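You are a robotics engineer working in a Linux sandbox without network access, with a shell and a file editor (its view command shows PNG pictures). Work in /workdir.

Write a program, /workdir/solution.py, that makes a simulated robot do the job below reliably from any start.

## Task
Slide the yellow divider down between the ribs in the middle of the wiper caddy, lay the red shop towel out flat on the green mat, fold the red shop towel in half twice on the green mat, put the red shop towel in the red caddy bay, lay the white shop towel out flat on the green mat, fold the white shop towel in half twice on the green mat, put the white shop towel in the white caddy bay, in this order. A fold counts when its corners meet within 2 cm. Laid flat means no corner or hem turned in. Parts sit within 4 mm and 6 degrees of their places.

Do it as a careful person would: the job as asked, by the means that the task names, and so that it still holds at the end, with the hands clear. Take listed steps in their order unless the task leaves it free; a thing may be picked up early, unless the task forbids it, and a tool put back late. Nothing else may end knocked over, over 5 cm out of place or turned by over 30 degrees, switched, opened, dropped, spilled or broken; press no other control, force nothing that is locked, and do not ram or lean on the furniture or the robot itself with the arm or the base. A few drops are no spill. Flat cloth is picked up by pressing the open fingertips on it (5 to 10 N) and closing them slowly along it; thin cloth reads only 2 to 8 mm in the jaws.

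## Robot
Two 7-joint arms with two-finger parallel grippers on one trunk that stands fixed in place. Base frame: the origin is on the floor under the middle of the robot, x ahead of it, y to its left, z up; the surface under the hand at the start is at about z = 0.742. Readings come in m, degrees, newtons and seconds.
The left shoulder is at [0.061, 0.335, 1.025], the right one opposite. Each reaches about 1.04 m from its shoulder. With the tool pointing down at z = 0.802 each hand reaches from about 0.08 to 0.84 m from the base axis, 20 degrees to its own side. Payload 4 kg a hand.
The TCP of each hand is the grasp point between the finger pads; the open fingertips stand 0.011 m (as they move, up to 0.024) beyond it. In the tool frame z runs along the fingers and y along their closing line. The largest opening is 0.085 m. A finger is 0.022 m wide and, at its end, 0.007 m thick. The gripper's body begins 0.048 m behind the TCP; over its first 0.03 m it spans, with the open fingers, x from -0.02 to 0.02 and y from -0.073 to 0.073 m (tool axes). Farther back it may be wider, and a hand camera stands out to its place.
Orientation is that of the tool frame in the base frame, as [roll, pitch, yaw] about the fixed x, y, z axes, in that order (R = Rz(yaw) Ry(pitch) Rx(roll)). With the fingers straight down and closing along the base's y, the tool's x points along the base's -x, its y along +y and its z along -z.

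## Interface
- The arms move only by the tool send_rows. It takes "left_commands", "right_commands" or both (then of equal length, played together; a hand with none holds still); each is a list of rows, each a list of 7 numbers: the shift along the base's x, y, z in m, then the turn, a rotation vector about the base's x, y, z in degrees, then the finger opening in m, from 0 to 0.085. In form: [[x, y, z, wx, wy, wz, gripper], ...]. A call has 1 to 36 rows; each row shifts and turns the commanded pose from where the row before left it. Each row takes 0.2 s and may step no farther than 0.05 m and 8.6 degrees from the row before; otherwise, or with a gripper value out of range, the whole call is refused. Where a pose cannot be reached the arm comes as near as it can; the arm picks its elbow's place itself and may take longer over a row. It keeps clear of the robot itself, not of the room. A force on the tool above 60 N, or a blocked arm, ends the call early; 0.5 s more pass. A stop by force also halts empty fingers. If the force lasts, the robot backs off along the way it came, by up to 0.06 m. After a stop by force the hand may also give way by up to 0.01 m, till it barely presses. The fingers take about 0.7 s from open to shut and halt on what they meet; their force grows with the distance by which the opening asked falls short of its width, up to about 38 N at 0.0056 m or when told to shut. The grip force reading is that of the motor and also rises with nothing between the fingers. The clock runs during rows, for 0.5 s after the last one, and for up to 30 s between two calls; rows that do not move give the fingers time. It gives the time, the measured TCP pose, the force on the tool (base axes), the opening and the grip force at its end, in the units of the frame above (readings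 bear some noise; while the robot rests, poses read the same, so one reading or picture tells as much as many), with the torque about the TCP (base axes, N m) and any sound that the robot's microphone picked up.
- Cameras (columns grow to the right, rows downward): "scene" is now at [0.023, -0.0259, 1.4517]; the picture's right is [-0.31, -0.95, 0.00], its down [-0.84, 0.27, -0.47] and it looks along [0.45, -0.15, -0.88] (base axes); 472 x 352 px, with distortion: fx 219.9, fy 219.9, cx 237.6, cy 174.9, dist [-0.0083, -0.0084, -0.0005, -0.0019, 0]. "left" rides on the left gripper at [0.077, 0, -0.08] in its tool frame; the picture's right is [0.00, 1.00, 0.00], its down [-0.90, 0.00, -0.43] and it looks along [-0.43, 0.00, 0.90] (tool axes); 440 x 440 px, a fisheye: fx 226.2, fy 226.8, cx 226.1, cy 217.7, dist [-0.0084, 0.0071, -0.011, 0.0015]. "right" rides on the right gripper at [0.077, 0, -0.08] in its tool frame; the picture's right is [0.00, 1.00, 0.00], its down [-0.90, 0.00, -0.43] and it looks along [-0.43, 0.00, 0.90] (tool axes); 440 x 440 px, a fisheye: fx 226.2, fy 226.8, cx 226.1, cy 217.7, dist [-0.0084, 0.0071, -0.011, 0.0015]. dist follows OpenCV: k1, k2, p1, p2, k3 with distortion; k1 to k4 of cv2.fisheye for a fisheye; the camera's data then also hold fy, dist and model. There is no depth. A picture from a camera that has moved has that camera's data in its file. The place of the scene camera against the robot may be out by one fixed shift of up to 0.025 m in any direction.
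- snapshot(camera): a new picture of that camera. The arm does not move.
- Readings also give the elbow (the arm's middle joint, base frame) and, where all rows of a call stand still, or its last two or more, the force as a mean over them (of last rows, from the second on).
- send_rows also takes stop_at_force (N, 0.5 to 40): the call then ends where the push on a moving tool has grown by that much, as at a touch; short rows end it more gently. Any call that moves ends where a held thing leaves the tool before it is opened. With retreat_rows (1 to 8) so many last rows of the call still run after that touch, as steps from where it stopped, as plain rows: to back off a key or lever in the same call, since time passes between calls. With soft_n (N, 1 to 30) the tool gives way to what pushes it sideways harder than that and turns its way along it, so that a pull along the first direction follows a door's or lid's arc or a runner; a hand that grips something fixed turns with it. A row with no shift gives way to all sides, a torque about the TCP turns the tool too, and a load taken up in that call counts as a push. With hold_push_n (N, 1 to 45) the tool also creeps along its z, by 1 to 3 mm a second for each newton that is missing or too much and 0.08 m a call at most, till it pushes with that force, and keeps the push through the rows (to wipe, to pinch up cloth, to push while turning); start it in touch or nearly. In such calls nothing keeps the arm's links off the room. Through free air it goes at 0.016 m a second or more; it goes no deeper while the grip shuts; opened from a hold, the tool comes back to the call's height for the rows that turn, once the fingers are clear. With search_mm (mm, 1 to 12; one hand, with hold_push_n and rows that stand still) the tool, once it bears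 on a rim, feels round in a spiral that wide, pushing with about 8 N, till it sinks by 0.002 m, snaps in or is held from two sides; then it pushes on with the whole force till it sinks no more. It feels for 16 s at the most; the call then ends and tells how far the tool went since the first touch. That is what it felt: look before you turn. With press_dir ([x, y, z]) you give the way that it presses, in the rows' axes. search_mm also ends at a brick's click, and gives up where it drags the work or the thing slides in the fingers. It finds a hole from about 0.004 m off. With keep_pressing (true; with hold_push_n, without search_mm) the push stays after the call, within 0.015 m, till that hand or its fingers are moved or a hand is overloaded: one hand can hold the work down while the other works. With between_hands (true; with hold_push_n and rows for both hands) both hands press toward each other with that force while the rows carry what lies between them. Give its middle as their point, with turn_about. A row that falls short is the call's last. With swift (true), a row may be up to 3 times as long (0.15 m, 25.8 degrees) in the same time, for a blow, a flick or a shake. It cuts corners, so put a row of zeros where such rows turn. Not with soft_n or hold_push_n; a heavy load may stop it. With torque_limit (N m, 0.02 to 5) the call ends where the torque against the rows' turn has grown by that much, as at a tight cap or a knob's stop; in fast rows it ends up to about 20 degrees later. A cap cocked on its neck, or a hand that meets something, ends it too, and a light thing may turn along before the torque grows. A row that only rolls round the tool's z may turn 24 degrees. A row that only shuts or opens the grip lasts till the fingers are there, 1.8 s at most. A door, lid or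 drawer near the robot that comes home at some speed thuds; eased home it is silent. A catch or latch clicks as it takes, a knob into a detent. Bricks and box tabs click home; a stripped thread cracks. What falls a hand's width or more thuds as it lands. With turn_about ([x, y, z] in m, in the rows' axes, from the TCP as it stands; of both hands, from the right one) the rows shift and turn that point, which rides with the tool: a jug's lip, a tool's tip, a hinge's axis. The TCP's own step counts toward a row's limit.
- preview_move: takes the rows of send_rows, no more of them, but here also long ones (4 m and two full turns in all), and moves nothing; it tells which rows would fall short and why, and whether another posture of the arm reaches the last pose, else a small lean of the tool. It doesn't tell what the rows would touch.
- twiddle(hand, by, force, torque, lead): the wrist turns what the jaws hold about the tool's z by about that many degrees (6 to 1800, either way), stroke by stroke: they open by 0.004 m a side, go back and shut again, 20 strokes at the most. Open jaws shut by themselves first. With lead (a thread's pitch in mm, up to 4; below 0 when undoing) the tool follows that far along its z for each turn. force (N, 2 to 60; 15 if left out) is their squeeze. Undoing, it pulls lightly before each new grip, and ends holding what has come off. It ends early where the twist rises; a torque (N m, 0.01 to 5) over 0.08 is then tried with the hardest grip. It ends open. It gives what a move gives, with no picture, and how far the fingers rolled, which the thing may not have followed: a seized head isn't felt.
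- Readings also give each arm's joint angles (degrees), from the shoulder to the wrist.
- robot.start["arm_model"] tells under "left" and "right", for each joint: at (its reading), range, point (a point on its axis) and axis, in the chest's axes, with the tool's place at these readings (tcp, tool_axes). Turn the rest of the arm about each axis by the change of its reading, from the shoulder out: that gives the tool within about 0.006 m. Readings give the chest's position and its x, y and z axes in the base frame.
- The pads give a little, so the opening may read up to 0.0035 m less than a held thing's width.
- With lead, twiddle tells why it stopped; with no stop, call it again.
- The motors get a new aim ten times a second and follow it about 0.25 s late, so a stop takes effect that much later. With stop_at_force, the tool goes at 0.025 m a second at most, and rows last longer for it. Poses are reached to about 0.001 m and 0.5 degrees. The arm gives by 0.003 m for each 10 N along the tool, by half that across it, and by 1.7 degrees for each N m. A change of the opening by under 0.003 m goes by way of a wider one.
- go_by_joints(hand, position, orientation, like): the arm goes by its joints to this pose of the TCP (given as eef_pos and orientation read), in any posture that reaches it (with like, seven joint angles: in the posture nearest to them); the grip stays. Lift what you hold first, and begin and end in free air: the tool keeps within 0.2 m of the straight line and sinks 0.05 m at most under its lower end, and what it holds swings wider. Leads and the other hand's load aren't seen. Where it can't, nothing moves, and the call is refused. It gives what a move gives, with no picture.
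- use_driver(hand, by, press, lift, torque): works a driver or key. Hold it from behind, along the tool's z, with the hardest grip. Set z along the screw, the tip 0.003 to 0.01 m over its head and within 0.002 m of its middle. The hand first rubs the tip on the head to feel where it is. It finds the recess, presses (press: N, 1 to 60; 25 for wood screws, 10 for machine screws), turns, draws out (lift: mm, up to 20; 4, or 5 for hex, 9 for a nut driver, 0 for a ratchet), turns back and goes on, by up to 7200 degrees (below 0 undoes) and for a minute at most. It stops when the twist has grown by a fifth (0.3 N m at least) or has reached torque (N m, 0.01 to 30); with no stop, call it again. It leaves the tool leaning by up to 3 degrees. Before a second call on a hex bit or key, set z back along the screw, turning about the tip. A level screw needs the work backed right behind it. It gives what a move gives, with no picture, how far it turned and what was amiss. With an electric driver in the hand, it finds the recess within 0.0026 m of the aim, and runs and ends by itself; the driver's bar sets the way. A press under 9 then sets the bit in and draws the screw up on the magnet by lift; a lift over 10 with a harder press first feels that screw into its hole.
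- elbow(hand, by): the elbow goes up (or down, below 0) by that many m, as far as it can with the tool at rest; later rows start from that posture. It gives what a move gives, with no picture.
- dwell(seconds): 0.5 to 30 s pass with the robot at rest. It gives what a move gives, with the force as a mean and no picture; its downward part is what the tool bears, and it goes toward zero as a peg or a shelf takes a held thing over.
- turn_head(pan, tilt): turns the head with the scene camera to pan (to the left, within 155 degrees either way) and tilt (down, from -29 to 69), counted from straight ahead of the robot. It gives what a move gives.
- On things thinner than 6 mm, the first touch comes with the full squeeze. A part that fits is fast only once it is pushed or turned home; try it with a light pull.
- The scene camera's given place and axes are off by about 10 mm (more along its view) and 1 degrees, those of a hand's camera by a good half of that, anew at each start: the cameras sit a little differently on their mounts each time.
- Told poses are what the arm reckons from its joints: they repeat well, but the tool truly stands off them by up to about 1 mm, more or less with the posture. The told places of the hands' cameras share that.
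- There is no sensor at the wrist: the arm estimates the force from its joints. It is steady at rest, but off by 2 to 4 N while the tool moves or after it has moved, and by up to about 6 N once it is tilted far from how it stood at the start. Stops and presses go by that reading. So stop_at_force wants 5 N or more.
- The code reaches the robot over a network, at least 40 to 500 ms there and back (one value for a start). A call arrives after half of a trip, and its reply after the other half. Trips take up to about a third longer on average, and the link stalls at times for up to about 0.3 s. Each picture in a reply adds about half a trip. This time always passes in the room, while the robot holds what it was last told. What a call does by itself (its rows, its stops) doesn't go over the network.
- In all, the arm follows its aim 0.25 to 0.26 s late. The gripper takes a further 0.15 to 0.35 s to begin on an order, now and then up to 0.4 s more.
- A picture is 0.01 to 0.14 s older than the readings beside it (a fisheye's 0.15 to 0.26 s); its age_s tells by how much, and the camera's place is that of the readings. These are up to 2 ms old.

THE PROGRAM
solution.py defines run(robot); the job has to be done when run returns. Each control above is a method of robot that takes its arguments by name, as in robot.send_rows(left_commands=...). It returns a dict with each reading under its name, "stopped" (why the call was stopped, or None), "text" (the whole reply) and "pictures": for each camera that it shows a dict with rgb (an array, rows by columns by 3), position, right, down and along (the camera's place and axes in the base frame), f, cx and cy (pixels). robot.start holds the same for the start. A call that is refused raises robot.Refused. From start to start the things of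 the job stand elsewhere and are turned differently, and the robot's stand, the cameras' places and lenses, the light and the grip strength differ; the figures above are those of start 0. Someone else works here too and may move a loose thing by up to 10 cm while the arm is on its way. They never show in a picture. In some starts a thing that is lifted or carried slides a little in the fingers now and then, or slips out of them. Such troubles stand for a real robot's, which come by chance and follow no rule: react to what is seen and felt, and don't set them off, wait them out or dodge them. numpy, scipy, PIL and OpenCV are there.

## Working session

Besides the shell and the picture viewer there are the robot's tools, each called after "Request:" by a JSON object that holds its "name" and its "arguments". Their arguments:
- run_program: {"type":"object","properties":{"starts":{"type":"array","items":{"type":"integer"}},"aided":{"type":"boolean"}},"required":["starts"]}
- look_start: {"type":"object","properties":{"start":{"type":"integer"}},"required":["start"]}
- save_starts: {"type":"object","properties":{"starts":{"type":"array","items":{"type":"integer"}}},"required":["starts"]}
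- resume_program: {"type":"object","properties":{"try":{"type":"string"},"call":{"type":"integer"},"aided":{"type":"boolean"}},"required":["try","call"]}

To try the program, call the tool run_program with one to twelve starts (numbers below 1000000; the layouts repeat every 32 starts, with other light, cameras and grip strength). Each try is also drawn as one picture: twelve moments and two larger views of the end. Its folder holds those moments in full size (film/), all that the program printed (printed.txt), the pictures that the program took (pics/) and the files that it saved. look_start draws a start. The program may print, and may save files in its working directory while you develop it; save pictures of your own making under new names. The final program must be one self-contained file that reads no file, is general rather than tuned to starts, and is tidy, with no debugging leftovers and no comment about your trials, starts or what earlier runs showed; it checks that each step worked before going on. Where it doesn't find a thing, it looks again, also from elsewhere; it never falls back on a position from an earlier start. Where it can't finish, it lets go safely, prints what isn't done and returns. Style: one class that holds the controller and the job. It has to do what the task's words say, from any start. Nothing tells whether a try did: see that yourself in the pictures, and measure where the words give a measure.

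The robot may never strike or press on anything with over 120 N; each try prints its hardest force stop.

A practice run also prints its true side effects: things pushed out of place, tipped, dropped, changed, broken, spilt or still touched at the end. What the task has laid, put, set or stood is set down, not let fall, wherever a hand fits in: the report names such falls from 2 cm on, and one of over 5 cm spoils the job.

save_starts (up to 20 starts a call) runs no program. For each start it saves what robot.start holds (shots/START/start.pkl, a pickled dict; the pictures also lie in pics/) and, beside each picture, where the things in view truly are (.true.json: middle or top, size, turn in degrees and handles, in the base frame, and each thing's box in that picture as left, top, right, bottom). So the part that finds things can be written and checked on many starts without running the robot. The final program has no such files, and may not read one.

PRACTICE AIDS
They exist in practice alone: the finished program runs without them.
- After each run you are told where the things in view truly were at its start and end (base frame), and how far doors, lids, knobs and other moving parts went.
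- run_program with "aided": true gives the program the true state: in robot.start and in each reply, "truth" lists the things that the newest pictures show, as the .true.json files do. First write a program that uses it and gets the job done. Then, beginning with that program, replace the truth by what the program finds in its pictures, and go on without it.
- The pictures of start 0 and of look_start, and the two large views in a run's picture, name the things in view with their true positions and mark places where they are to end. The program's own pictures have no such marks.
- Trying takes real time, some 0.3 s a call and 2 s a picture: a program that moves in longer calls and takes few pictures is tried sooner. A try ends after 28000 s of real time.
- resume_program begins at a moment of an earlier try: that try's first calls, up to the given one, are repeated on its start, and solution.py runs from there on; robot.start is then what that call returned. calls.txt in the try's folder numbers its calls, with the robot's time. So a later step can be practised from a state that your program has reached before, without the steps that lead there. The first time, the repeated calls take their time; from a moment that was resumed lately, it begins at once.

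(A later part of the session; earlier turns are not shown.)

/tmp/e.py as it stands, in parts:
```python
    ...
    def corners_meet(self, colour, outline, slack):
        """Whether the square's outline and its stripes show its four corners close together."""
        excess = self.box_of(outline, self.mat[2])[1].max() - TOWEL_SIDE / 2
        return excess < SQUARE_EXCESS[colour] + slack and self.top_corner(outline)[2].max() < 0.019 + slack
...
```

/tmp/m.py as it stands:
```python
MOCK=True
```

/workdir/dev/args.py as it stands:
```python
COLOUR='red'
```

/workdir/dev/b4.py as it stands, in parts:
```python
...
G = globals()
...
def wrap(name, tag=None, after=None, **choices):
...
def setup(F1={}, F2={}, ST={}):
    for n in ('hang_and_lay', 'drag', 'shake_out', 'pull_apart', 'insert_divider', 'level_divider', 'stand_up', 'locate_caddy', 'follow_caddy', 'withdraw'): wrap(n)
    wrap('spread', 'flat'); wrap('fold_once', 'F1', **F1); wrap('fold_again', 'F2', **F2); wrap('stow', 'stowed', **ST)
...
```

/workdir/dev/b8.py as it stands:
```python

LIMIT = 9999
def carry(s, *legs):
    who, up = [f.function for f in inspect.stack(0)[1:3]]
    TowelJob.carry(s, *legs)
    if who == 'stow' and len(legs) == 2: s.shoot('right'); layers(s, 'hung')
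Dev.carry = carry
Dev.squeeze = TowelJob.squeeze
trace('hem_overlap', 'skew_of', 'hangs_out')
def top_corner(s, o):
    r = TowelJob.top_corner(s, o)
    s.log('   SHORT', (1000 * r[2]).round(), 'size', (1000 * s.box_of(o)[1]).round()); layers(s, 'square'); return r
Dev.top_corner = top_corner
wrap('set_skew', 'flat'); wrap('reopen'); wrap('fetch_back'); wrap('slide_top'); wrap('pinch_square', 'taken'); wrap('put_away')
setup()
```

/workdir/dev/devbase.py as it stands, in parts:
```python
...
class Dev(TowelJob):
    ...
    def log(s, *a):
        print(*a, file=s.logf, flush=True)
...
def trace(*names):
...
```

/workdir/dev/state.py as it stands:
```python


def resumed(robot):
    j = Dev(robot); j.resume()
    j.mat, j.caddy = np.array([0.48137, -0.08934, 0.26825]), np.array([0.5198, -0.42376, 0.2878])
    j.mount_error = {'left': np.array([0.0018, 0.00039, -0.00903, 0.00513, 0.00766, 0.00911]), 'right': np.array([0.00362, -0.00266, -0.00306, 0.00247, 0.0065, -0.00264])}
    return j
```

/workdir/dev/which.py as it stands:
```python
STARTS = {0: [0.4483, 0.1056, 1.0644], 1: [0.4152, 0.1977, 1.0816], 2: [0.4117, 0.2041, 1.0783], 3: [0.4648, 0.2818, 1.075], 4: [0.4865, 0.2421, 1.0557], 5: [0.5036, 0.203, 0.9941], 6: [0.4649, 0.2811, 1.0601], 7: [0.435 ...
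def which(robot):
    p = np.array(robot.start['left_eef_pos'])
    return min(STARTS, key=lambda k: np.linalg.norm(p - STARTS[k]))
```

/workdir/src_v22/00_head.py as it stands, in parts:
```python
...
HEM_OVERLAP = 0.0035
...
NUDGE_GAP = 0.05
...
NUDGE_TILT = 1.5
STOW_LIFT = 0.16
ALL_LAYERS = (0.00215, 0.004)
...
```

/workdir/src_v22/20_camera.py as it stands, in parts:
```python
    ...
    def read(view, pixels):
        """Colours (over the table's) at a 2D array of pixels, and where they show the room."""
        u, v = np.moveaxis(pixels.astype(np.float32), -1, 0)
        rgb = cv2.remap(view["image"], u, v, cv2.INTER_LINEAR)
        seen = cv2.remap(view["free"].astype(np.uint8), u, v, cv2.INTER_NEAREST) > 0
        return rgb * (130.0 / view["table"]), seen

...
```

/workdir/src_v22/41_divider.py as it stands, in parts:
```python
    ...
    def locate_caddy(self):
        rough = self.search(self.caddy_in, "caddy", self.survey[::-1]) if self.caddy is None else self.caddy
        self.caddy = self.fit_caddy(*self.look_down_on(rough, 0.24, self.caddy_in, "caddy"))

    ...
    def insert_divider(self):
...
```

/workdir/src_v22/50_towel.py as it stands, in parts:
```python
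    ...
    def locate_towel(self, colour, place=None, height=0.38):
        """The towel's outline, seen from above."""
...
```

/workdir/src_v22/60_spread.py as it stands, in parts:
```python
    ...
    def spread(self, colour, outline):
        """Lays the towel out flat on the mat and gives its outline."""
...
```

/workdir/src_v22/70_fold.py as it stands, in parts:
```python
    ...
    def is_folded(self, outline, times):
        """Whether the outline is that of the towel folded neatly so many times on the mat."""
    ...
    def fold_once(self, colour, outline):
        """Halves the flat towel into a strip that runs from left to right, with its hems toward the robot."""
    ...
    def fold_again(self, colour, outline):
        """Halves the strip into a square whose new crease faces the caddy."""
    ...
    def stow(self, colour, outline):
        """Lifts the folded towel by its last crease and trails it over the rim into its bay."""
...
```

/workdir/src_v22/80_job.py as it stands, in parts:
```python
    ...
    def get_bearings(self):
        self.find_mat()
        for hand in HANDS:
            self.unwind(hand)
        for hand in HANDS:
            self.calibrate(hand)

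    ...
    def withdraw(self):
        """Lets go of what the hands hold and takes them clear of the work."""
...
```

View /workdir/pics/m.png

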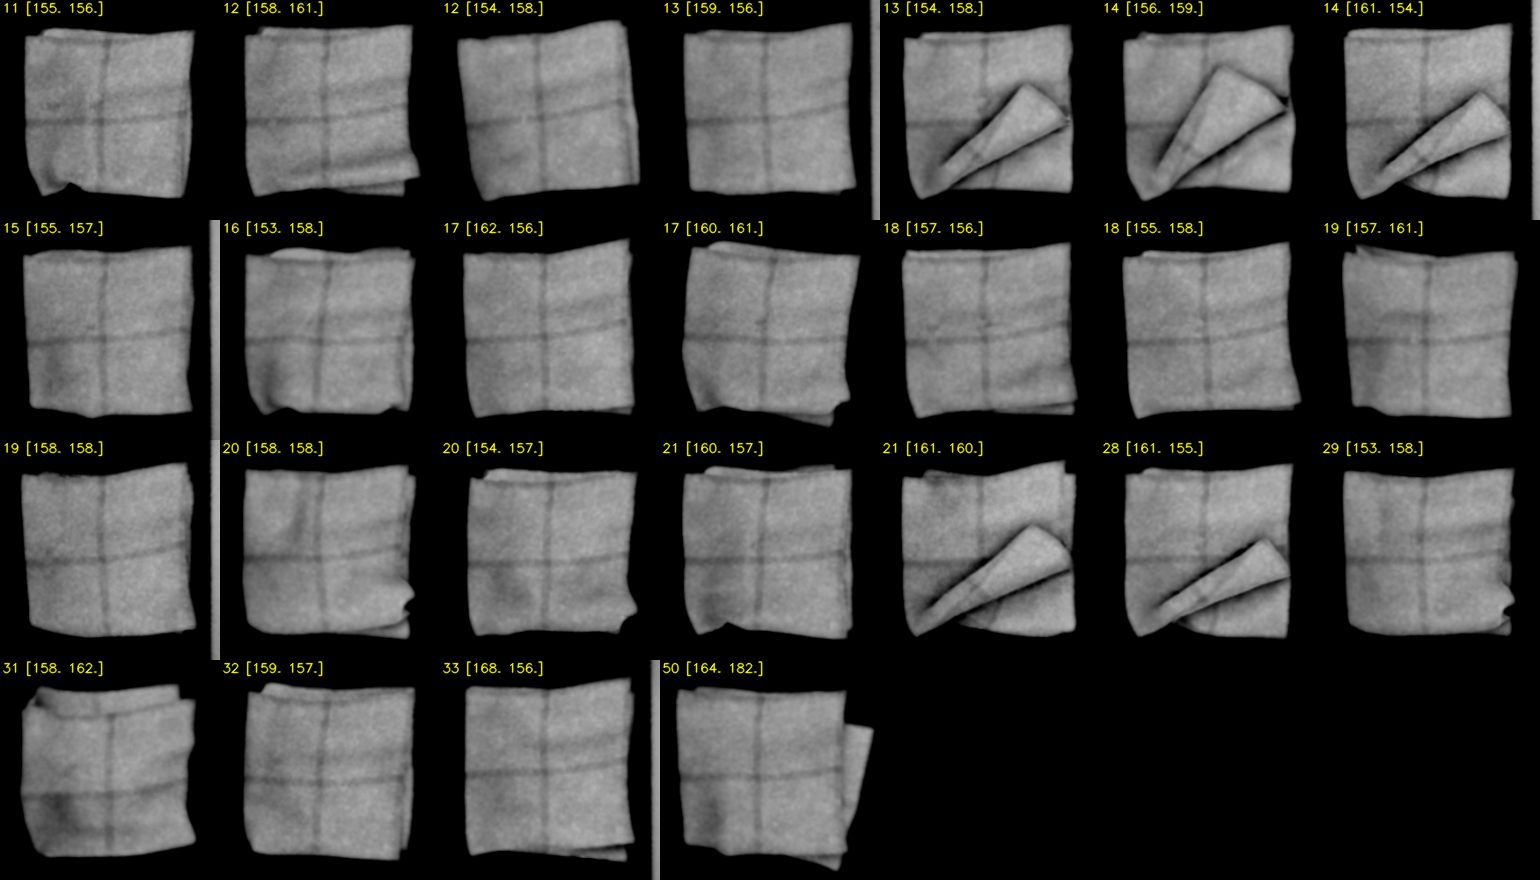

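```bash
cd /workdir && sed -i "s#'src/#'#" /tmp/e.py && python3 /tmp/e.py && cat > dev/var.py <<'E'
BATCH = [2,9,14,5,19,16,1,7,22,3,13,17]
RED = [1,7,17,5]
DIVIDER = [3]
FIRST, LAST = 165, 325
PER = {2: dict(HEM_OVERLAP=0.009), 14: dict(HEM_OVERLAP=0.009), 1: dict(HEM_OVERLAP=0.009), 7: dict(HEM_OVERLAP=0.008, STOW_LIFT=0.105),
       16: dict(ALL_LAYERS=(0.0031, 0.004)), 17: dict(ALL_LAYERS=(0.0031, 0.004)), 9: dict(STOW_LIFT=0.105), 19: dict(STOW_LIFT=0.105, NUDGE_GAP=0.044, NUDGE_TILT=3.0),
       22: dict(NUDGE_GAP=0.044, NUDGE_TILT=3.0), 5: dict(STOW_LIFT=0.105)}
E
cat > dev/b9.py <<'E'

Dev.follow_caddy = lambda s: None
wrap('smooth_pleat'); trace('holds_two_layers', 'corners_meet')
setup()
def run(robot):
    global LIMIT
    j = Dev(robot); colour = j.colour = 'red' if which(robot) in RED else 'white'
    picked = PER.get(which(robot), {}); G.update(picked)
    j.log('   VAR', colour, picked)
    try:
        if which(robot) in DIVIDER:
            LIMIT = LAST - 60
            j.get_bearings()
            for _ in range(4):
                try: j.insert_divider(); break
                except RuntimeError as e: j.log('TROUBLE', e); j.withdraw()
            return
        LIMIT = FIRST
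        j.get_bearings(); j.locate_caddy()
        o = j.spread(colour, j.locate_towel(colour))
        o = j.fold_once(colour, o)
        ok = j.is_folded(o, 1)
        if ok: o = j.fold_again(colour, o); ok = j.is_folded(o, 2); j.corners_meet(colour, o, 0.0)
        LIMIT = LAST
        if ok and j.robot.t < LAST: j.stow(colour, o)
    except Exception:
        j.log(traceback.format_exc())
E
grep -n "def setup" -B22 -A10 dev/b4.py | cut -c1-200; cat mk.sh; cat dev/e74.py | head -30; cat src/41_divider.py | sed -n 120,249p
```

```text
28-        try: r = base(s, *a, **k)
29-        except RuntimeError as e:
30-            s.log('   TROUBLE in', name, e); raise
31-        if tag: layers(s, tag)
32-        if after: after(s)
33-        return r
34-    setattr(Dev, name, f)
35-def carry(s, *legs):
36-    who, up = [f.function for f in inspect.stack(0)[1:3]]
37-    second = who == 'halve' and up == 'fold_again'
38-    if second and len(legs) == 4: s.shoot('right'); s.shoot('left'); layers(s, 'pinched')
39-    if who == 'stow' and len(legs) == 3: s.shoot('right'); layers(s, 'taken')
40-    TowelJob.carry(s, *legs)
41-    if who == 'stow': s.shoot('right'); layers(s, {3: 'lifted', 2: 'hung'}.get(len(legs), 'in'))
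42-    if second: s.shoot('right'); layers(s, 'hanging' if len(legs) == 4 else 'laid')
43-Dev.carry = carry
44-def squeeze(s, *a, **k):
45-    if inspect.stack(0)[1].function == 'fold_again': s.shoot('right'); layers(s, 'peeled')
46-    TowelJob.squeeze(s, *a, **k)
47-Dev.squeeze = squeeze
48-Dev.unevenness = lambda s, o: s.log('   unevenness =', TowelJob.unevenness(s, o)) or TowelJob.unevenness(s, o)
49-trace('is_folded', 'divider_is_seated', 'slide_in', 'line_up', 'choose_hold', 'divider_between', 'pick_up_fallen')
50:def setup(F1={}, F2={}, ST={}):
51-    for n in ('hang_and_lay', 'drag', 'shake_out', 'pull_apart', 'insert_divider', 'level_divider', 'stand_up', 'locate_caddy', 'follow_caddy', 'withdraw'): wrap(n)
52-    wrap('spread', 'flat'); wrap('fold_once', 'F1', **F1); wrap('fold_again', 'F2', **F2); wrap('stow', 'stowed', **ST)
53-def run(robot):
54-    j = Dev(robot)
55-    try:
56-        j.work()
57-        j.log('DONE t', j.robot.t)
58-    except Exception:
59-        j.log(traceback.format_exc())
60-        j.withdraw()
#!/bin/bash
# mk.sh experiment-files...
cd /workdir; cat src/[0-8]*.py dev/devbase.py dev/which.py "$@" > solution.py; python3 -m py_compile solution.py; date

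def run(robot):
    j = resumed(robot); j.colour = colour = COLOUR
    j.follow_caddy = lambda: None
    try:
        j.towel_view = j.shoot('right'); o = j.towel_in(j.towel_view, colour); layers(j, 'flat')
        for f in (lambda: j.fold_once(colour, o), lambda: j.fold_again(colour, o), lambda: j.is_folded(o, 1), lambda: j.top_corner(o), lambda: j.slide_top(np.array([.45,-.03]), np.array([1.,0.]), 0.018), lambda: j.slide_top(np.array([.47,-.01]), np.array([0.,-1.]), 0.018), lambda: j.pinch_square(colour, o), lambda: j.reopen(colour, o.mean(axis=0) + (o - o.mean(axis=0)) / 2),
                  lambda: j.pull_apart(j.corners_of(o)[[0,2]], 0.43), lambda: j.stow(colour, o), lambda: j.hangs_out(colour), lambda: j.fetch_back(colour), lambda: j.reopen(colour, o), lambda: j.seat_divider('right', 0, 0)):
            try: print(f() is not None)
            except RuntimeError as e: print('RT', e)
    except Exception:
        print(traceback.format_exc())

    def held_plate(self, hand, view, tilt, offset):
        """The divider as the camera of the holding hand sees it, and how far along it has slid."""
        pose = self.measured(hand)
        middle = pose[:3] - self.holding(np.zeros(3), pose[3], tilt, offset)[:3]
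        turn = Rotation.from_euler("z", pose[3], degrees=True)
        fits = [self.fit_divider([view], (middle + turn.apply([slid, 0.0, 0.0]), turn), HELD)
                for slid in (0.0, 0.012, 0.03)]
        plate, share = max(fits, key=lambda fit: fit[1])
        if share < 0.5 or self.gap(hand) < 0.003:
            raise RuntimeError("the divider is not in the hand")
        return plate, (plate[0] - middle) @ turn.apply([1.0, 0.0, 0.0])

    def stand_divider(self, hand, tilt, offset):
        """Stands the divider on the mat and loosens the jaws; gives the pose of a square hold on it."""
        middle = np.r_[self.on_mat(0.0, 0.05 * SIDE[hand]), MAT_Z + DIVIDER_SIZE[2] / 2]
        pose = self.holding(middle, self.aim[hand][3], tilt, offset)
        high = max(self.aim[hand][2], pose[2] + 0.075)
        self.move({hand: self.altered(self.aim[hand], z=high), "step": 0.02},
                  {hand: self.altered(pose, z=high), "step": 0.03})
        self.attempt({hand: self.altered(pose, by=[0.0, 0.0, -0.012]), "step": 0.005}, stop_at_force=10)
        self.attempt({hand: self.altered(self.aim[hand], gap=0.012), "rows": 4})
        self.attempt({hand: self.altered(pose, gap=0.012), "step": 0.005})
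        return pose

    def level_divider(self, hand, tilt, offset):
        self.grip(hand, self.stand_divider(hand, tilt, offset))
        self.move({hand: self.altered(self.aim[hand], by=[0.0, 0.0, 0.054]), "step": 0.02})

    def line_up(self, hand, tilt, offset, slid):
        """Hovers with the divider over its slot, corrected by sight; after misses the aim wanders a
        little across, along and round. False if the divider slid in the jaws."""
        wander = SLOT_WANDER * np.sin(max(self.slot_misses - 1, 0) * np.array([2.4, 0.9, 1.5]))
        yaw = self.nearest_turn(self.caddy[2] + 90, self.aim[hand][3], 180)
        middle = np.r_[self.caddy[:2] - slid * self.unit(yaw), SEATED_Z + 0.048]
        pose = self.holding(middle, yaw, tilt, offset)
        self.move({hand: self.altered(pose, by=[0.0, 0.0, 0.008]), "step": 0.03})
        for _ in range(4):
            self.move({hand: pose, "step": 0.01}, {"rows": 2})
            view = self.shoot(hand)
            plate, now_slid = self.held_plate(hand, view, tilt, offset)
            if abs(now_slid - slid) > 0.0015:
                return False
            rough = self.caddy_in(view)
            if rough is not None and self.label_share(view, self.caddy) < 0.9:
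                self.caddy = rough
            self.caddy = self.fit_caddy(view, self.caddy)
            shift = self.caddy[:2] + wander[:2] @ [self.unit(self.caddy[2]), self.unit(self.caddy[2] + 90)] - plate[0][:2]
            turn = self.nearest_turn(self.caddy[2] + 90 + wander[2] - self.bearing(plate[1].as_matrix()[:, 0]), 0.0, 180)
            middle[:2] += shift
            yaw += turn
            pose = self.holding(middle, yaw, tilt, offset)
            if np.linalg.norm(shift) < 0.0025 and abs(turn) < 1.0:
                self.move({hand: pose})
                return True
        raise RuntimeError("the divider could not be lined up with its slot")

    def label_share(self, view, caddy):
        """The share of the red label's place that looks red."""
        rgb, seen, places = self.top_view(view, caddy, 0.25, CADDY_FLOOR_Z, 0.004)
        label = np.r_[caddy[:2] + BAY_OFFSET * self.unit(caddy[2]), caddy[2]]
        area = (self.outside_box(places, label, LABEL_SIZE) < 0) & seen
        red = np.any(self.patches(self.mask_of(rgb, "red") & seen) or [~area], axis=0)
        return red[area].sum() / max(area.sum(), 1)

    def slide_in(self, hand):
        """Lowers the divider between the ribs. Where an end catches, the wrist feels which one, and
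        the divider is moved over toward the other; if that does not help it is backed out again."""
        hover, shift = self.aim[hand].copy(), 0.0
        along, across = self.unit(hover[3]), self.unit(hover[3] + 90)
        free = np.array(self.now[hand + "_wrist_torque"][:2]), self.measured(hand)[2] - hover[2]
        for depth in (0.015, 0.018, 0.021):
            pose = self.altered(hover, by=[*(shift * along), -depth])
            self.move({hand: self.altered(self.aim[hand], z=hover[2] - 0.002), "step": 0.006},
                      {hand: self.altered(pose, z=hover[2] - 0.002)}, {hand: pose, "step": 0.003})
            twist = (self.now[hand + "_wrist_torque"][:2] - free[0]) @ across
            if abs(twist) < 0.3 and self.measured(hand)[2] - pose[2] - free[1] < 0.0016:
                self.attempt({hand: self.altered(pose, z=hover[2] - 0.052), "step": 0.004}, stop_at_force=12)
                if self.aim[hand][2] < hover[2] - 0.043:
                    return True
                break
            shift += 0.0012 * np.sign(twist)
        self.move({hand: self.altered(self.aim[hand], z=hover[2] + 0.008), "step": 0.008})
        return False

    def divider_is_seated(self):
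        view = self.look("right", self.looking_at("right", self.caddy[:2] - [0.07, 0.0], 0.28))
        self.caddy = self.fit_caddy(view, self.caddy)
        home = np.r_[self.caddy[:2], SEATED_Z], Rotation.from_euler("z", self.caddy[2] + 90, degrees=True)
        plate, share = self.fit_divider([view], home, SEATED)
        shift = np.abs(home[1].inv().apply(plate[0] - home[0]))
        turn = np.degrees((home[1].inv() * plate[1]).magnitude())
        return share > 0.7 and shift.max() < 0.005 and turn < 3.0

    def seat_divider(self, hand, tilt, offset):
        """Brings the held divider over its slot and slides it down."""
        slid = self.held_plate(hand, self.shoot(hand), tilt, offset)[1]
        square = abs(slid) < 0.003
        for _ in range(7):
            if not square:
                self.level_divider(hand, tilt, offset)
                slid = self.held_plate(hand, self.shoot(hand), tilt, offset)[1]
            if self.line_up(hand, tilt, offset, slid):
                if self.slide_in(hand):
                    return
                self.slot_misses += 1
            square = False
        raise RuntimeError("the divider did not go between the ribs")

    def insert_divider(self):
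        self.locate_caddy()
        for _ in range(4):
            plate = self.locate_divider()
            if abs(plate[1].as_matrix()[2, 2]) < 0.6:
                self.stand_up(plate)
                continue
            hand, tilt, offset = self.pick_divider(plate)
            try:
                if tilt < 50:
                    self.seat_divider(hand, tilt, offset)
                    break
                self.stand_divider(hand, tilt, offset)
            except RuntimeError:
                if self.gap(hand) > 0.003:
                    self.stand_divider(hand, tilt, offset)
                raise
            finally:
                self.let_go({**self.raised([hand], 0.0, 0.04), "rows": 3})
        if not self.divider_is_seated():
            raise RuntimeError("the divider does not sit in its place")
```

```bash
cd /workdir && sed -i '/^setup()$/d' dev/b9.py && sed -i "s/lambda: j.is_folded(o, 1),/lambda: j.is_folded(o, 1), lambda: j.is_folded(o.mean(axis=0) + (o - o.mean(axis=0)) \/ 2, 2), lambda: j.corners_meet(colour, o, 0.0), lambda: j.smooth_pleat('left'), lambda: j.holds_two_layers('left'),/" dev/e74.py && echo "TWO_LAYERS=0.1" >> /tmp/m.py && ./mk.sh dev/state.py dev/b4.py dev/b8.py dev/e74.py dev/args.py /tmp/m.py && python3 dev/mock.py runs/070_start1/v0078* 2>&1 | grep -v '^\[' | cut -c1-160 | tail -45; sed -i '/TWO_LAYERS/d' /tmp/m.py; python3 - <<'E'
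import re,numpy as np
exec(open('/workdir/dev/which.py').read().split('def which')[0])
t=open('/workdir/runs/098_start67/calls.txt').read()[:300]; print(t); print(STARTS[3])
E
./mk.sh dev/b4.py dev/b8.py dev/b9.py dev/var.py
```

```text
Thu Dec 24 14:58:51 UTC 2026
10
True
True
True
True
True
False
True
True
False
False
True
RT the red towel was not where it had been seen
False
False
True
False
True
RT the divider is not in the hand
mock time 207
1 3.9 s go_by_joints
2 7.2 s go_by_joints
3 11.1 s send_rows
4 11.3 s snapshot
5 16.7 s send_rows
6 16.9 s snapshot
7 19.1 s send_rows
8 19.3 s snapshot
9 21.5 s send_rows
10 21.7 s snapshot
11 25.6 s send_rows
12 25.8 s snapshot
13 31.2 s send_rows
14 31.4 s snapshot
15 33.6 s send_rows
16 33.8 s s
[0.4648, 0.2818, 1.075]
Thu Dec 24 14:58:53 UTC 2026
```

Request:
{"name": "run_program", "arguments": {"starts": [2,9,14,5,19,16,1,7,22,67,13,17], "aided": true}}

```text
start 2: the program ran to its end; ended at 292 s after 130 calls; force stops 0; side effects: none; picture: runs/100_start2/film.png
truly, at the start (base frame, m): yellow divider middle [0.848, -0.038, 0.774], turned -89.0 degrees; red shop towel middle [0.525, 0.362, 0.754], its own corners [[0.45, 0.425, 0.747], [0.475, 0.34, 0.766], [0.622, 0.301, 0.741], [0.58, 0.447, 0.741]], 27% lying open; green mat top [0.583, -0.04, 0.742], turned -90.0 degrees; red caddy bay top [0.72, -0.375, 0.744], turned -90.0 degrees; white shop towel middle [0.758, 0.326, 0.751], its own corners [[0.697, 0.214, 0.742], [0.844, 0.247, 0.741], [0.828, 0.402, 0.74], [0.708, 0.394, 0.759]], 33% lying open; white caddy bay top [0.52, -0.375, 0.744], turned -90.0 degrees; wiper caddy middle [0.62, -0.375, 0.762], turned -90.0 degrees
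truly, at the end (base frame, m): yellow divider middle [0.848, -0.038, 0.774], turned -89.0 degrees; red shop towel middle [0.526, 0.362, 0.754], its own corners [[0.45, 0.425, 0.747], [0.475, 0.34, 0.767], [0.622, 0.295, 0.741], [0.58, 0.447, 0.741]], 28% lying open; green mat top [0.583, -0.04, 0.742], turned -90.0 degrees; red caddy bay top [0.72, -0.375, 0.744], turned -90.0 degrees; white shop towel middle [0.514, -0.379, 0.75], its own corners [[0.425, -0.332, 0.761], [0.434, -0.314, 0.746], [0.447, -0.306, 0.749], [0.456, -0.309, 0.751]], 27% lying open; white caddy bay top [0.52, -0.375, 0.744], turned -90.0 degrees; wiper caddy middle [0.62, -0.375, 0.762], turned -90.0 degrees

start 9: the program ran to its end; ended at 357 s after 129 calls; force stops 0; side effects: none; picture: runs/100_start9/film.png
truly, at the start (base frame, m): yellow divider middle [0.777, -0.09, 0.774], turned -87.0 degrees; red shop towel middle [0.486, 0.334, 0.754], its own corners [[0.401, 0.383, 0.747], [0.44, 0.304, 0.767], [0.593, 0.293, 0.741], [0.527, 0.427, 0.741]], 27% lying open; green mat top [0.533, -0.04, 0.742], turned -90.0 degrees; red caddy bay top [0.67, -0.375, 0.744], turned -90.0 degrees; white shop towel middle [0.725, 0.263, 0.751], its own corners [[0.642, 0.167, 0.741], [0.793, 0.169, 0.741], [0.83, 0.339, 0.741], [0.692, 0.339, 0.76]], 33% lying open; white caddy bay top [0.47, -0.375, 0.744], turned -90.0 degrees; wiper caddy middle [0.57, -0.375, 0.762], turned -90.0 degrees
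truly, at the end (base frame, m): yellow divider middle [0.777, -0.09, 0.774], turned -87.0 degrees; red shop towel middle [0.486, 0.334, 0.754], its own corners [[0.402, 0.383, 0.747], [0.44, 0.304, 0.767], [0.593, 0.286, 0.741], [0.527, 0.427, 0.741]], 28% lying open; green mat top [0.533, -0.04, 0.742], turned -90.0 degrees; red caddy bay top [0.67, -0.375, 0.744], turned -90.0 degrees; white shop towel middle [0.526, -0.075, 0.747], its own corners [[0.439, -0.02, 0.746], [0.462, 0.003, 0.743], [0.466, 0.002, 0.744], [0.445, -0.014, 0.745]], 27% lying open; white caddy bay top [0.47, -0.375, 0.744], turned -90.0 degrees; wiper caddy middle [0.57, -0.375, 0.762], turned -90.0 degrees; divider rest middle [0.777, -0.09, 0.751], turned -87.0 degrees

start 14: the program ran to its end; ended at 229 s after 95 calls; force stops 0; side effects: none; picture: runs/100_start14/film.png
truly, at the start (base frame, m): yellow divider middle [0.775, 0.025, 0.774], turned -104.0 degrees; red shop towel middle [0.444, 0.368, 0.754], its own corners [[0.36, 0.42, 0.747], [0.397, 0.34, 0.767], [0.549, 0.323, 0.741], [0.487, 0.46, 0.741]], 27% lying open; green mat top [0.533, 0.01, 0.742], turned -90.0 degrees; red caddy bay top [0.67, -0.325, 0.744], turned -90.0 degrees; white shop towel middle [0.734, 0.416, 0.751], its own corners [[0.71, 0.291, 0.741], [0.84, 0.365, 0.741], [0.785, 0.519, 0.741], [0.665, 0.467, 0.76]], 34% lying open; white caddy bay top [0.47, -0.325, 0.744], turned -90.0 degrees; wiper caddy middle [0.57, -0.325, 0.762], turned -90.0 degrees
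truly, at the end (base frame, m): yellow divider middle [0.775, 0.025, 0.774], turned -104.0 degrees; red shop towel middle [0.444, 0.368, 0.754], its own corners [[0.361, 0.42, 0.747], [0.397, 0.34, 0.767], [0.545, 0.308, 0.741], [0.487, 0.46, 0.741]], 28% lying open; green mat top [0.533, 0.01, 0.742], turned -90.0 degrees; red caddy bay top [0.67, -0.325, 0.744], turned -90.0 degrees; white shop towel middle [0.568, -0.04, 0.753], its own corners [[0.445, 0.013, 0.743], [0.583, 0.017, 0.743], [0.628, 0.064, 0.743], [0.461, 0.012, 0.744]], 36% lying open; white caddy bay top [0.47, -0.325, 0.744], turned -90.0 degrees; wiper caddy middle [0.57, -0.325, 0.762], turned -90.0 degrees; divider rest middle [0.775, 0.025, 0.751], turned -104.0 degrees

start 5: the program ran to its end; ended at 265 s after 109 calls; force stops 0; side effects: none; picture: runs/100_start5/film.png
truly, at the start (base frame, m): yellow divider middle [0.79, -0.019, 0.774], turned -86.0 degrees; red shop towel middle [0.454, 0.328, 0.754], its own corners [[0.39, 0.403, 0.747], [0.4, 0.315, 0.767], [0.539, 0.252, 0.741], [0.523, 0.401, 0.741]], 27% lying open; green mat top [0.533, -0.04, 0.742], turned -90.0 degrees; red caddy bay top [0.67, -0.375, 0.744], turned -90.0 degrees; white shop towel middle [0.745, 0.324, 0.751], its own corners [[0.643, 0.249, 0.741], [0.788, 0.216, 0.741], [0.852, 0.365, 0.741], [0.729, 0.408, 0.76]], 33% lying open; white caddy bay top [0.47, -0.375, 0.744], turned -90.0 degrees; wiper caddy middle [0.57, -0.375, 0.762], turned -90.0 degrees; divider rest middle [0.79, -0.019, 0.751], turned -86.0 degrees
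truly, at the end (base frame, m): yellow divider middle [0.79, -0.019, 0.774], turned -86.0 degrees; red shop towel middle [0.663, -0.384, 0.749], its own corners [[0.578, -0.323, 0.745], [0.594, -0.322, 0.745], [0.591, -0.315, 0.745], [0.596, -0.309, 0.746]], 26% lying open; green mat top [0.533, -0.04, 0.742], turned -90.0 degrees; red caddy bay top [0.67, -0.375, 0.744], turned -90.0 degrees; white shop towel middle [0.745, 0.324, 0.751], its own corners [[0.643, 0.249, 0.741], [0.788, 0.216, 0.741], [0.852, 0.365, 0.741], [0.729, 0.408, 0.76]], 33% lying open; white caddy bay top [0.47, -0.375, 0.744], turned -90.0 degrees; wiper caddy middle [0.57, -0.375, 0.762], turned -90.0 degrees

start 19: the program ran to its end; ended at 302 s after 122 calls; force stops 0; side effects: none; picture: runs/100_start19/film.png
truly, at the start (base frame, m): yellow divider middle [0.758, -0.024, 0.774], turned -97.0 degrees; red shop towel middle [0.492, 0.263, 0.754], its own corners [[0.422, 0.331, 0.746], [0.44, 0.245, 0.767], [0.584, 0.195, 0.741], [0.555, 0.342, 0.741]], 28% lying open; green mat top [0.533, -0.04, 0.742], turned -90.0 degrees; red caddy bay top [0.67, -0.375, 0.744], turned -90.0 degrees; white shop towel middle [0.719, 0.323, 0.751], its own corners [[0.654, 0.214, 0.742], [0.801, 0.241, 0.741], [0.8, 0.403, 0.741], [0.672, 0.394, 0.759]], 33% lying open; white caddy bay top [0.47, -0.375, 0.744], turned -90.0 degrees; wiper caddy middle [0.57, -0.375, 0.762], turned -90.0 degrees; divider rest middle [0.758, -0.024, 0.751], turned -97.0 degrees
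truly, at the end (base frame, m): yellow divider middle [0.758, -0.024, 0.774], turned -97.0 degrees; red shop towel middle [0.491, 0.258, 0.753], its own corners [[0.423, 0.332, 0.746], [0.439, 0.245, 0.767], [0.549, 0.147, 0.743], [0.558, 0.34, 0.741]], 29% lying open; green mat top [0.533, -0.04, 0.742], turned -90.0 degrees; red caddy bay top [0.67, -0.375, 0.744], turned -90.0 degrees; white shop towel middle [0.46, -0.393, 0.748], its own corners [[0.375, -0.329, 0.745], [0.38, -0.33, 0.746], [0.388, -0.327, 0.747], [0.388, -0.335, 0.748]], 25% lying open; white caddy bay top [0.47, -0.375, 0.744], turned -90.0 degrees; wiper caddy middle [0.57, -0.375, 0.762], turned -90.0 degrees

start 16: the program ran to its end; ended at 334 s after 142 calls; force stops 0; side effects: none; picture: runs/100_start16/film.png
truly, at the start (base frame, m): yellow divider middle [0.784, -0.115, 0.774], turned -108.0 degrees; red shop towel middle [0.457, 0.257, 0.754], its own corners [[0.394, 0.331, 0.747], [0.404, 0.244, 0.767], [0.525, 0.177, 0.751], [0.527, 0.331, 0.741]], 26% lying open; green mat top [0.533, -0.04, 0.742], turned -90.0 degrees; red caddy bay top [0.67, -0.375, 0.744], turned -90.0 degrees; white shop towel middle [0.73, 0.332, 0.751], its own corners [[0.691, 0.21, 0.742], [0.829, 0.27, 0.741], [0.791, 0.427, 0.741], [0.669, 0.389, 0.76]], 33% lying open; white caddy bay top [0.47, -0.375, 0.744], turned -90.0 degrees; wiper caddy middle [0.57, -0.375, 0.762], turned -90.0 degrees
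truly, at the end (base frame, m): yellow divider middle [0.784, -0.115, 0.774], turned -108.0 degrees; red shop towel middle [0.457, 0.252, 0.753], its own corners [[0.396, 0.332, 0.746], [0.404, 0.244, 0.767], [0.513, 0.14, 0.743], [0.527, 0.331, 0.741]], 29% lying open; green mat top [0.533, -0.04, 0.742], turned -90.0 degrees; red caddy bay top [0.67, -0.375, 0.744], turned -90.0 degrees; white shop towel middle [0.457, -0.376, 0.749], its own corners [[0.375, -0.31, 0.753], [0.375, -0.316, 0.756], [0.377, -0.32, 0.754], [0.396, -0.325, 0.75]], 25% lying open; white caddy bay top [0.47, -0.375, 0.744], turned -90.0 degrees; wiper caddy middle [0.57, -0.375, 0.762], turned -90.0 degrees

start 1: the program ran to its end; ended at 263 s after 108 calls; force stops 0; side effects: none; picture: runs/100_start1/film.png
truly, at the start (base frame, m): yellow divider middle [0.764, -0.128, 0.774], turned -91.0 degrees; red shop towel middle [0.404, 0.232, 0.754], its own corners [[0.333, 0.3, 0.747], [0.352, 0.215, 0.766], [0.497, 0.167, 0.741], [0.465, 0.313, 0.741]], 27% lying open; green mat top [0.483, -0.09, 0.742], turned -90.0 degrees; red caddy bay top [0.62, -0.425, 0.744], turned -90.0 degrees; white shop towel middle [0.653, 0.291, 0.751], its own corners [[0.562, 0.201, 0.741], [0.713, 0.191, 0.741], [0.751, 0.347, 0.741], [0.627, 0.369, 0.76]], 33% lying open; white caddy bay top [0.42, -0.425, 0.744], turned -90.0 degrees; wiper caddy middle [0.52, -0.425, 0.762], turned -90.0 degrees; divider rest middle [0.764, -0.128, 0.751], turned -91.0 degrees
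truly, at the end (base frame, m): yellow divider middle [0.764, -0.128, 0.774], turned -91.0 degrees; red shop towel middle [0.619, -0.43, 0.75], its own corners [[0.535, -0.365, 0.745], [0.572, -0.353, 0.745], [0.554, -0.354, 0.748], [0.545, -0.367, 0.745]], 25% lying open; green mat top [0.483, -0.09, 0.742], turned -90.0 degrees; red caddy bay top [0.62, -0.425, 0.744], turned -90.0 degrees; white shop towel middle [0.653, 0.291, 0.751], its own corners [[0.562, 0.201, 0.741], [0.713, 0.191, 0.741], [0.751, 0.347, 0.741], [0.627, 0.369, 0.76]], 33% lying open; white caddy bay top [0.42, -0.425, 0.744], turned -90.0 degrees; wiper caddy middle [0.52, -0.425, 0.762], turned -90.0 degrees; divider rest middle [0.764, -0.128, 0.751], turned -91.0 degrees

start 7: the program ran to its end; ended at 286 s after 97 calls; force stops 0; side effects: none; picture: runs/100_start7/film.png
truly, at the start (base frame, m): yellow divider middle [0.864, -0.214, 0.774], turned -97.0 degrees; red shop towel middle [0.503, 0.275, 0.754], its own corners [[0.449, 0.359, 0.749], [0.448, 0.271, 0.767], [0.577, 0.189, 0.741], [0.581, 0.339, 0.741]], 27% lying open; green mat top [0.583, -0.09, 0.742], turned -90.0 degrees; red caddy bay top [0.72, -0.425, 0.744], turned -90.0 degrees; white shop towel middle [0.78, 0.276, 0.751], its own corners [[0.687, 0.188, 0.741], [0.837, 0.175, 0.741], [0.879, 0.331, 0.741], [0.754, 0.355, 0.759]], 33% lying open; white caddy bay top [0.52, -0.425, 0.744], turned -90.0 degrees; wiper caddy middle [0.62, -0.425, 0.762], turned -90.0 degrees
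truly, at the end (base frame, m): yellow divider middle [0.864, -0.214, 0.774], turned -97.0 degrees; red shop towel middle [0.722, -0.43, 0.748], its own corners [[0.646, -0.366, 0.746], [0.65, -0.356, 0.745], [0.658, -0.353, 0.745], [0.672, -0.35, 0.748]], 26% lying open; green mat top [0.583, -0.09, 0.742], turned -90.0 degrees; red caddy bay top [0.72, -0.425, 0.744], turned -90.0 degrees; white shop towel middle [0.78, 0.276, 0.751], its own corners [[0.687, 0.188, 0.741], [0.837, 0.175, 0.741], [0.879, 0.331, 0.741], [0.754, 0.355, 0.759]], 33% lying open; white caddy bay top [0.52, -0.425, 0.744], turned -90.0 degrees; wiper caddy middle [0.62, -0.425, 0.762], turned -90.0 degrees; divider rest middle [0.864, -0.214, 0.751], turned -97.0 degrees

start 22: the program ran to its end; ended at 295 s after 115 calls; force stops 0; side effects: none; picture: runs/100_start22/film.png
truly, at the start (base frame, m): yellow divider middle [0.761, -0.142, 0.774], turned -76.0 degrees; red shop towel middle [0.42, 0.328, 0.754], its own corners [[0.362, 0.408, 0.748], [0.365, 0.32, 0.767], [0.499, 0.246, 0.741], [0.496, 0.395, 0.741]], 27% lying open; green mat top [0.483, -0.04, 0.742], turned -90.0 degrees; red caddy bay top [0.62, -0.375, 0.744], turned -90.0 degrees; white shop towel middle [0.683, 0.33, 0.751], its own corners [[0.642, 0.209, 0.741], [0.78, 0.265, 0.741], [0.752, 0.429, 0.741], [0.624, 0.389, 0.76]], 33% lying open; white caddy bay top [0.42, -0.375, 0.744], turned -90.0 degrees; wiper caddy middle [0.52, -0.375, 0.762], turned -90.0 degrees; divider rest middle [0.761, -0.142, 0.751], turned -76.0 degrees
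truly, at the end (base frame, m): yellow divider middle [0.761, -0.142, 0.774], turned -76.0 degrees; red shop towel middle [0.42, 0.328, 0.754], its own corners [[0.362, 0.408, 0.748], [0.365, 0.32, 0.767], [0.499, 0.246, 0.741], [0.496, 0.395, 0.741]], 27% lying open; green mat top [0.483, -0.04, 0.742], turned -90.0 degrees; red caddy bay top [0.62, -0.375, 0.744], turned -90.0 degrees; white shop towel middle [0.409, -0.386, 0.748], its own corners [[0.33, -0.316, 0.745], [0.341, -0.308, 0.746], [0.325, -0.332, 0.745], [0.333, -0.333, 0.747]], 27% lying open; white caddy bay top [0.42, -0.375, 0.744], turned -90.0 degrees; wiper caddy middle [0.52, -0.375, 0.762], turned -90.0 degrees

start 67: the program ran to its end; ended at 333 s after 137 calls; force stops 0; side effects: none; picture: runs/100_start67/film.png
truly, at the start (base frame, m): yellow divider middle [0.839, -0.081, 0.774], turned -69.0 degrees; red shop towel middle [0.538, 0.328, 0.754], its own corners [[0.468, 0.396, 0.746], [0.486, 0.31, 0.767], [0.632, 0.263, 0.741], [0.599, 0.41, 0.741]], 27% lying open; green mat top [0.583, -0.04, 0.742], turned -90.0 degrees; red caddy bay top [0.72, -0.375, 0.744], turned -90.0 degrees; white shop towel middle [0.779, 0.315, 0.751], its own corners [[0.72, 0.201, 0.741], [0.866, 0.237, 0.741], [0.857, 0.402, 0.741], [0.728, 0.383, 0.76]], 33% lying open; white caddy bay top [0.52, -0.375, 0.744], turned -90.0 degrees; wiper caddy middle [0.62, -0.375, 0.762], turned -90.0 degrees
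truly, at the end (base frame, m): yellow divider middle [0.839, -0.081, 0.774], turned -69.0 degrees; red shop towel middle [0.539, 0.328, 0.754], its own corners [[0.468, 0.396, 0.746], [0.486, 0.309, 0.767], [0.631, 0.257, 0.741], [0.599, 0.41, 0.741]], 28% lying open; green mat top [0.583, -0.04, 0.742], turned -90.0 degrees; red caddy bay top [0.72, -0.375, 0.744], turned -90.0 degrees; white shop towel middle [0.516, -0.355, 0.752], its own corners [[0.425, -0.313, 0.748], [0.499, -0.293, 0.794], [0.489, -0.307, 0.783], [0.491, -0.323, 0.747]], 27% lying open; white caddy bay top [0.52, -0.375, 0.744], turned -90.0 degrees; wiper caddy middle [0.62, -0.375, 0.762], turned -90.0 degrees

start 13: the program ran to its end; ended at 325 s after 142 calls; force stops 0; side effects: none; picture: runs/100_start13/film.png
truly, at the start (base frame, m): yellow divider middle [0.758, -0.046, 0.774], turned -86.0 degrees; red shop towel middle [0.487, 0.326, 0.754], its own corners [[0.403, 0.378, 0.746], [0.44, 0.297, 0.767], [0.594, 0.284, 0.741], [0.53, 0.418, 0.741]], 28% lying open; green mat top [0.533, -0.04, 0.742], turned -90.0 degrees; red caddy bay top [0.67, -0.375, 0.744], turned -90.0 degrees; white shop towel middle [0.719, 0.283, 0.751], its own corners [[0.658, 0.171, 0.742], [0.804, 0.204, 0.741], [0.796, 0.366, 0.741], [0.67, 0.352, 0.759]], 33% lying open; white caddy bay top [0.47, -0.375, 0.744], turned -90.0 degrees; wiper caddy middle [0.57, -0.375, 0.762], turned -90.0 degrees; divider rest middle [0.758, -0.046, 0.751], turned -86.0 degrees
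truly, at the end (base frame, m): yellow divider middle [0.758, -0.046, 0.774], turned -86.0 degrees; red shop towel middle [0.487, 0.326, 0.754], its own corners [[0.403, 0.378, 0.746], [0.44, 0.297, 0.767], [0.593, 0.277, 0.741], [0.53, 0.418, 0.741]], 28% lying open; green mat top [0.533, -0.04, 0.742], turned -90.0 degrees; red caddy bay top [0.67, -0.375, 0.744], turned -90.0 degrees; white shop towel middle [0.468, -0.385, 0.749], its own corners [[0.383, -0.323, 0.745], [0.392, -0.316, 0.746], [0.403, -0.308, 0.747], [0.396, -0.326, 0.75]], 25% lying open; white caddy bay top [0.47, -0.375, 0.744], turned -90.0 degrees; wiper caddy middle [0.57, -0.375, 0.762], turned -90.0 degrees

start 17: the program ran to its end; ended at 317 s after 126 calls; force stops 0; side effects: none; picture: runs/100_start17/film.png
truly, at the start (base frame, m): yellow divider middle [0.729, -0.026, 0.774], turned -102.0 degrees; red shop towel middle [0.368, 0.276, 0.754], its own corners [[0.304, 0.35, 0.747], [0.314, 0.262, 0.767], [0.454, 0.201, 0.741], [0.437, 0.351, 0.741]], 27% lying open; green mat top [0.483, -0.04, 0.742], turned -90.0 degrees; red caddy bay top [0.62, -0.375, 0.744], turned -90.0 degrees; white shop towel middle [0.674, 0.358, 0.751], its own corners [[0.612, 0.247, 0.741], [0.759, 0.279, 0.741], [0.752, 0.44, 0.741], [0.625, 0.428, 0.76]], 33% lying open; white caddy bay top [0.42, -0.375, 0.744], turned -90.0 degrees; wiper caddy middle [0.52, -0.375, 0.762], turned -90.0 degrees; divider rest middle [0.729, -0.026, 0.751], turned -102.0 degrees
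truly, at the end (base frame, m): yellow divider middle [0.729, -0.026, 0.774], turned -102.0 degrees; red shop towel middle [0.608, -0.385, 0.749], its own corners [[0.522, -0.33, 0.748], [0.532, -0.321, 0.745], [0.531, -0.325, 0.745], [0.526, -0.322, 0.745]], 26% lying open; green mat top [0.483, -0.04, 0.742], turned -90.0 degrees; red caddy bay top [0.62, -0.375, 0.744], turned -90.0 degrees; white shop towel middle [0.674, 0.358, 0.751], its own corners [[0.612, 0.247, 0.741], [0.759, 0.279, 0.741], [0.752, 0.44, 0.741], [0.625, 0.428, 0.76]], 33% lying open; white caddy bay top [0.42, -0.375, 0.744], turned -90.0 degrees; wiper caddy middle [0.52, -0.375, 0.762], turned -90.0 degrees
```

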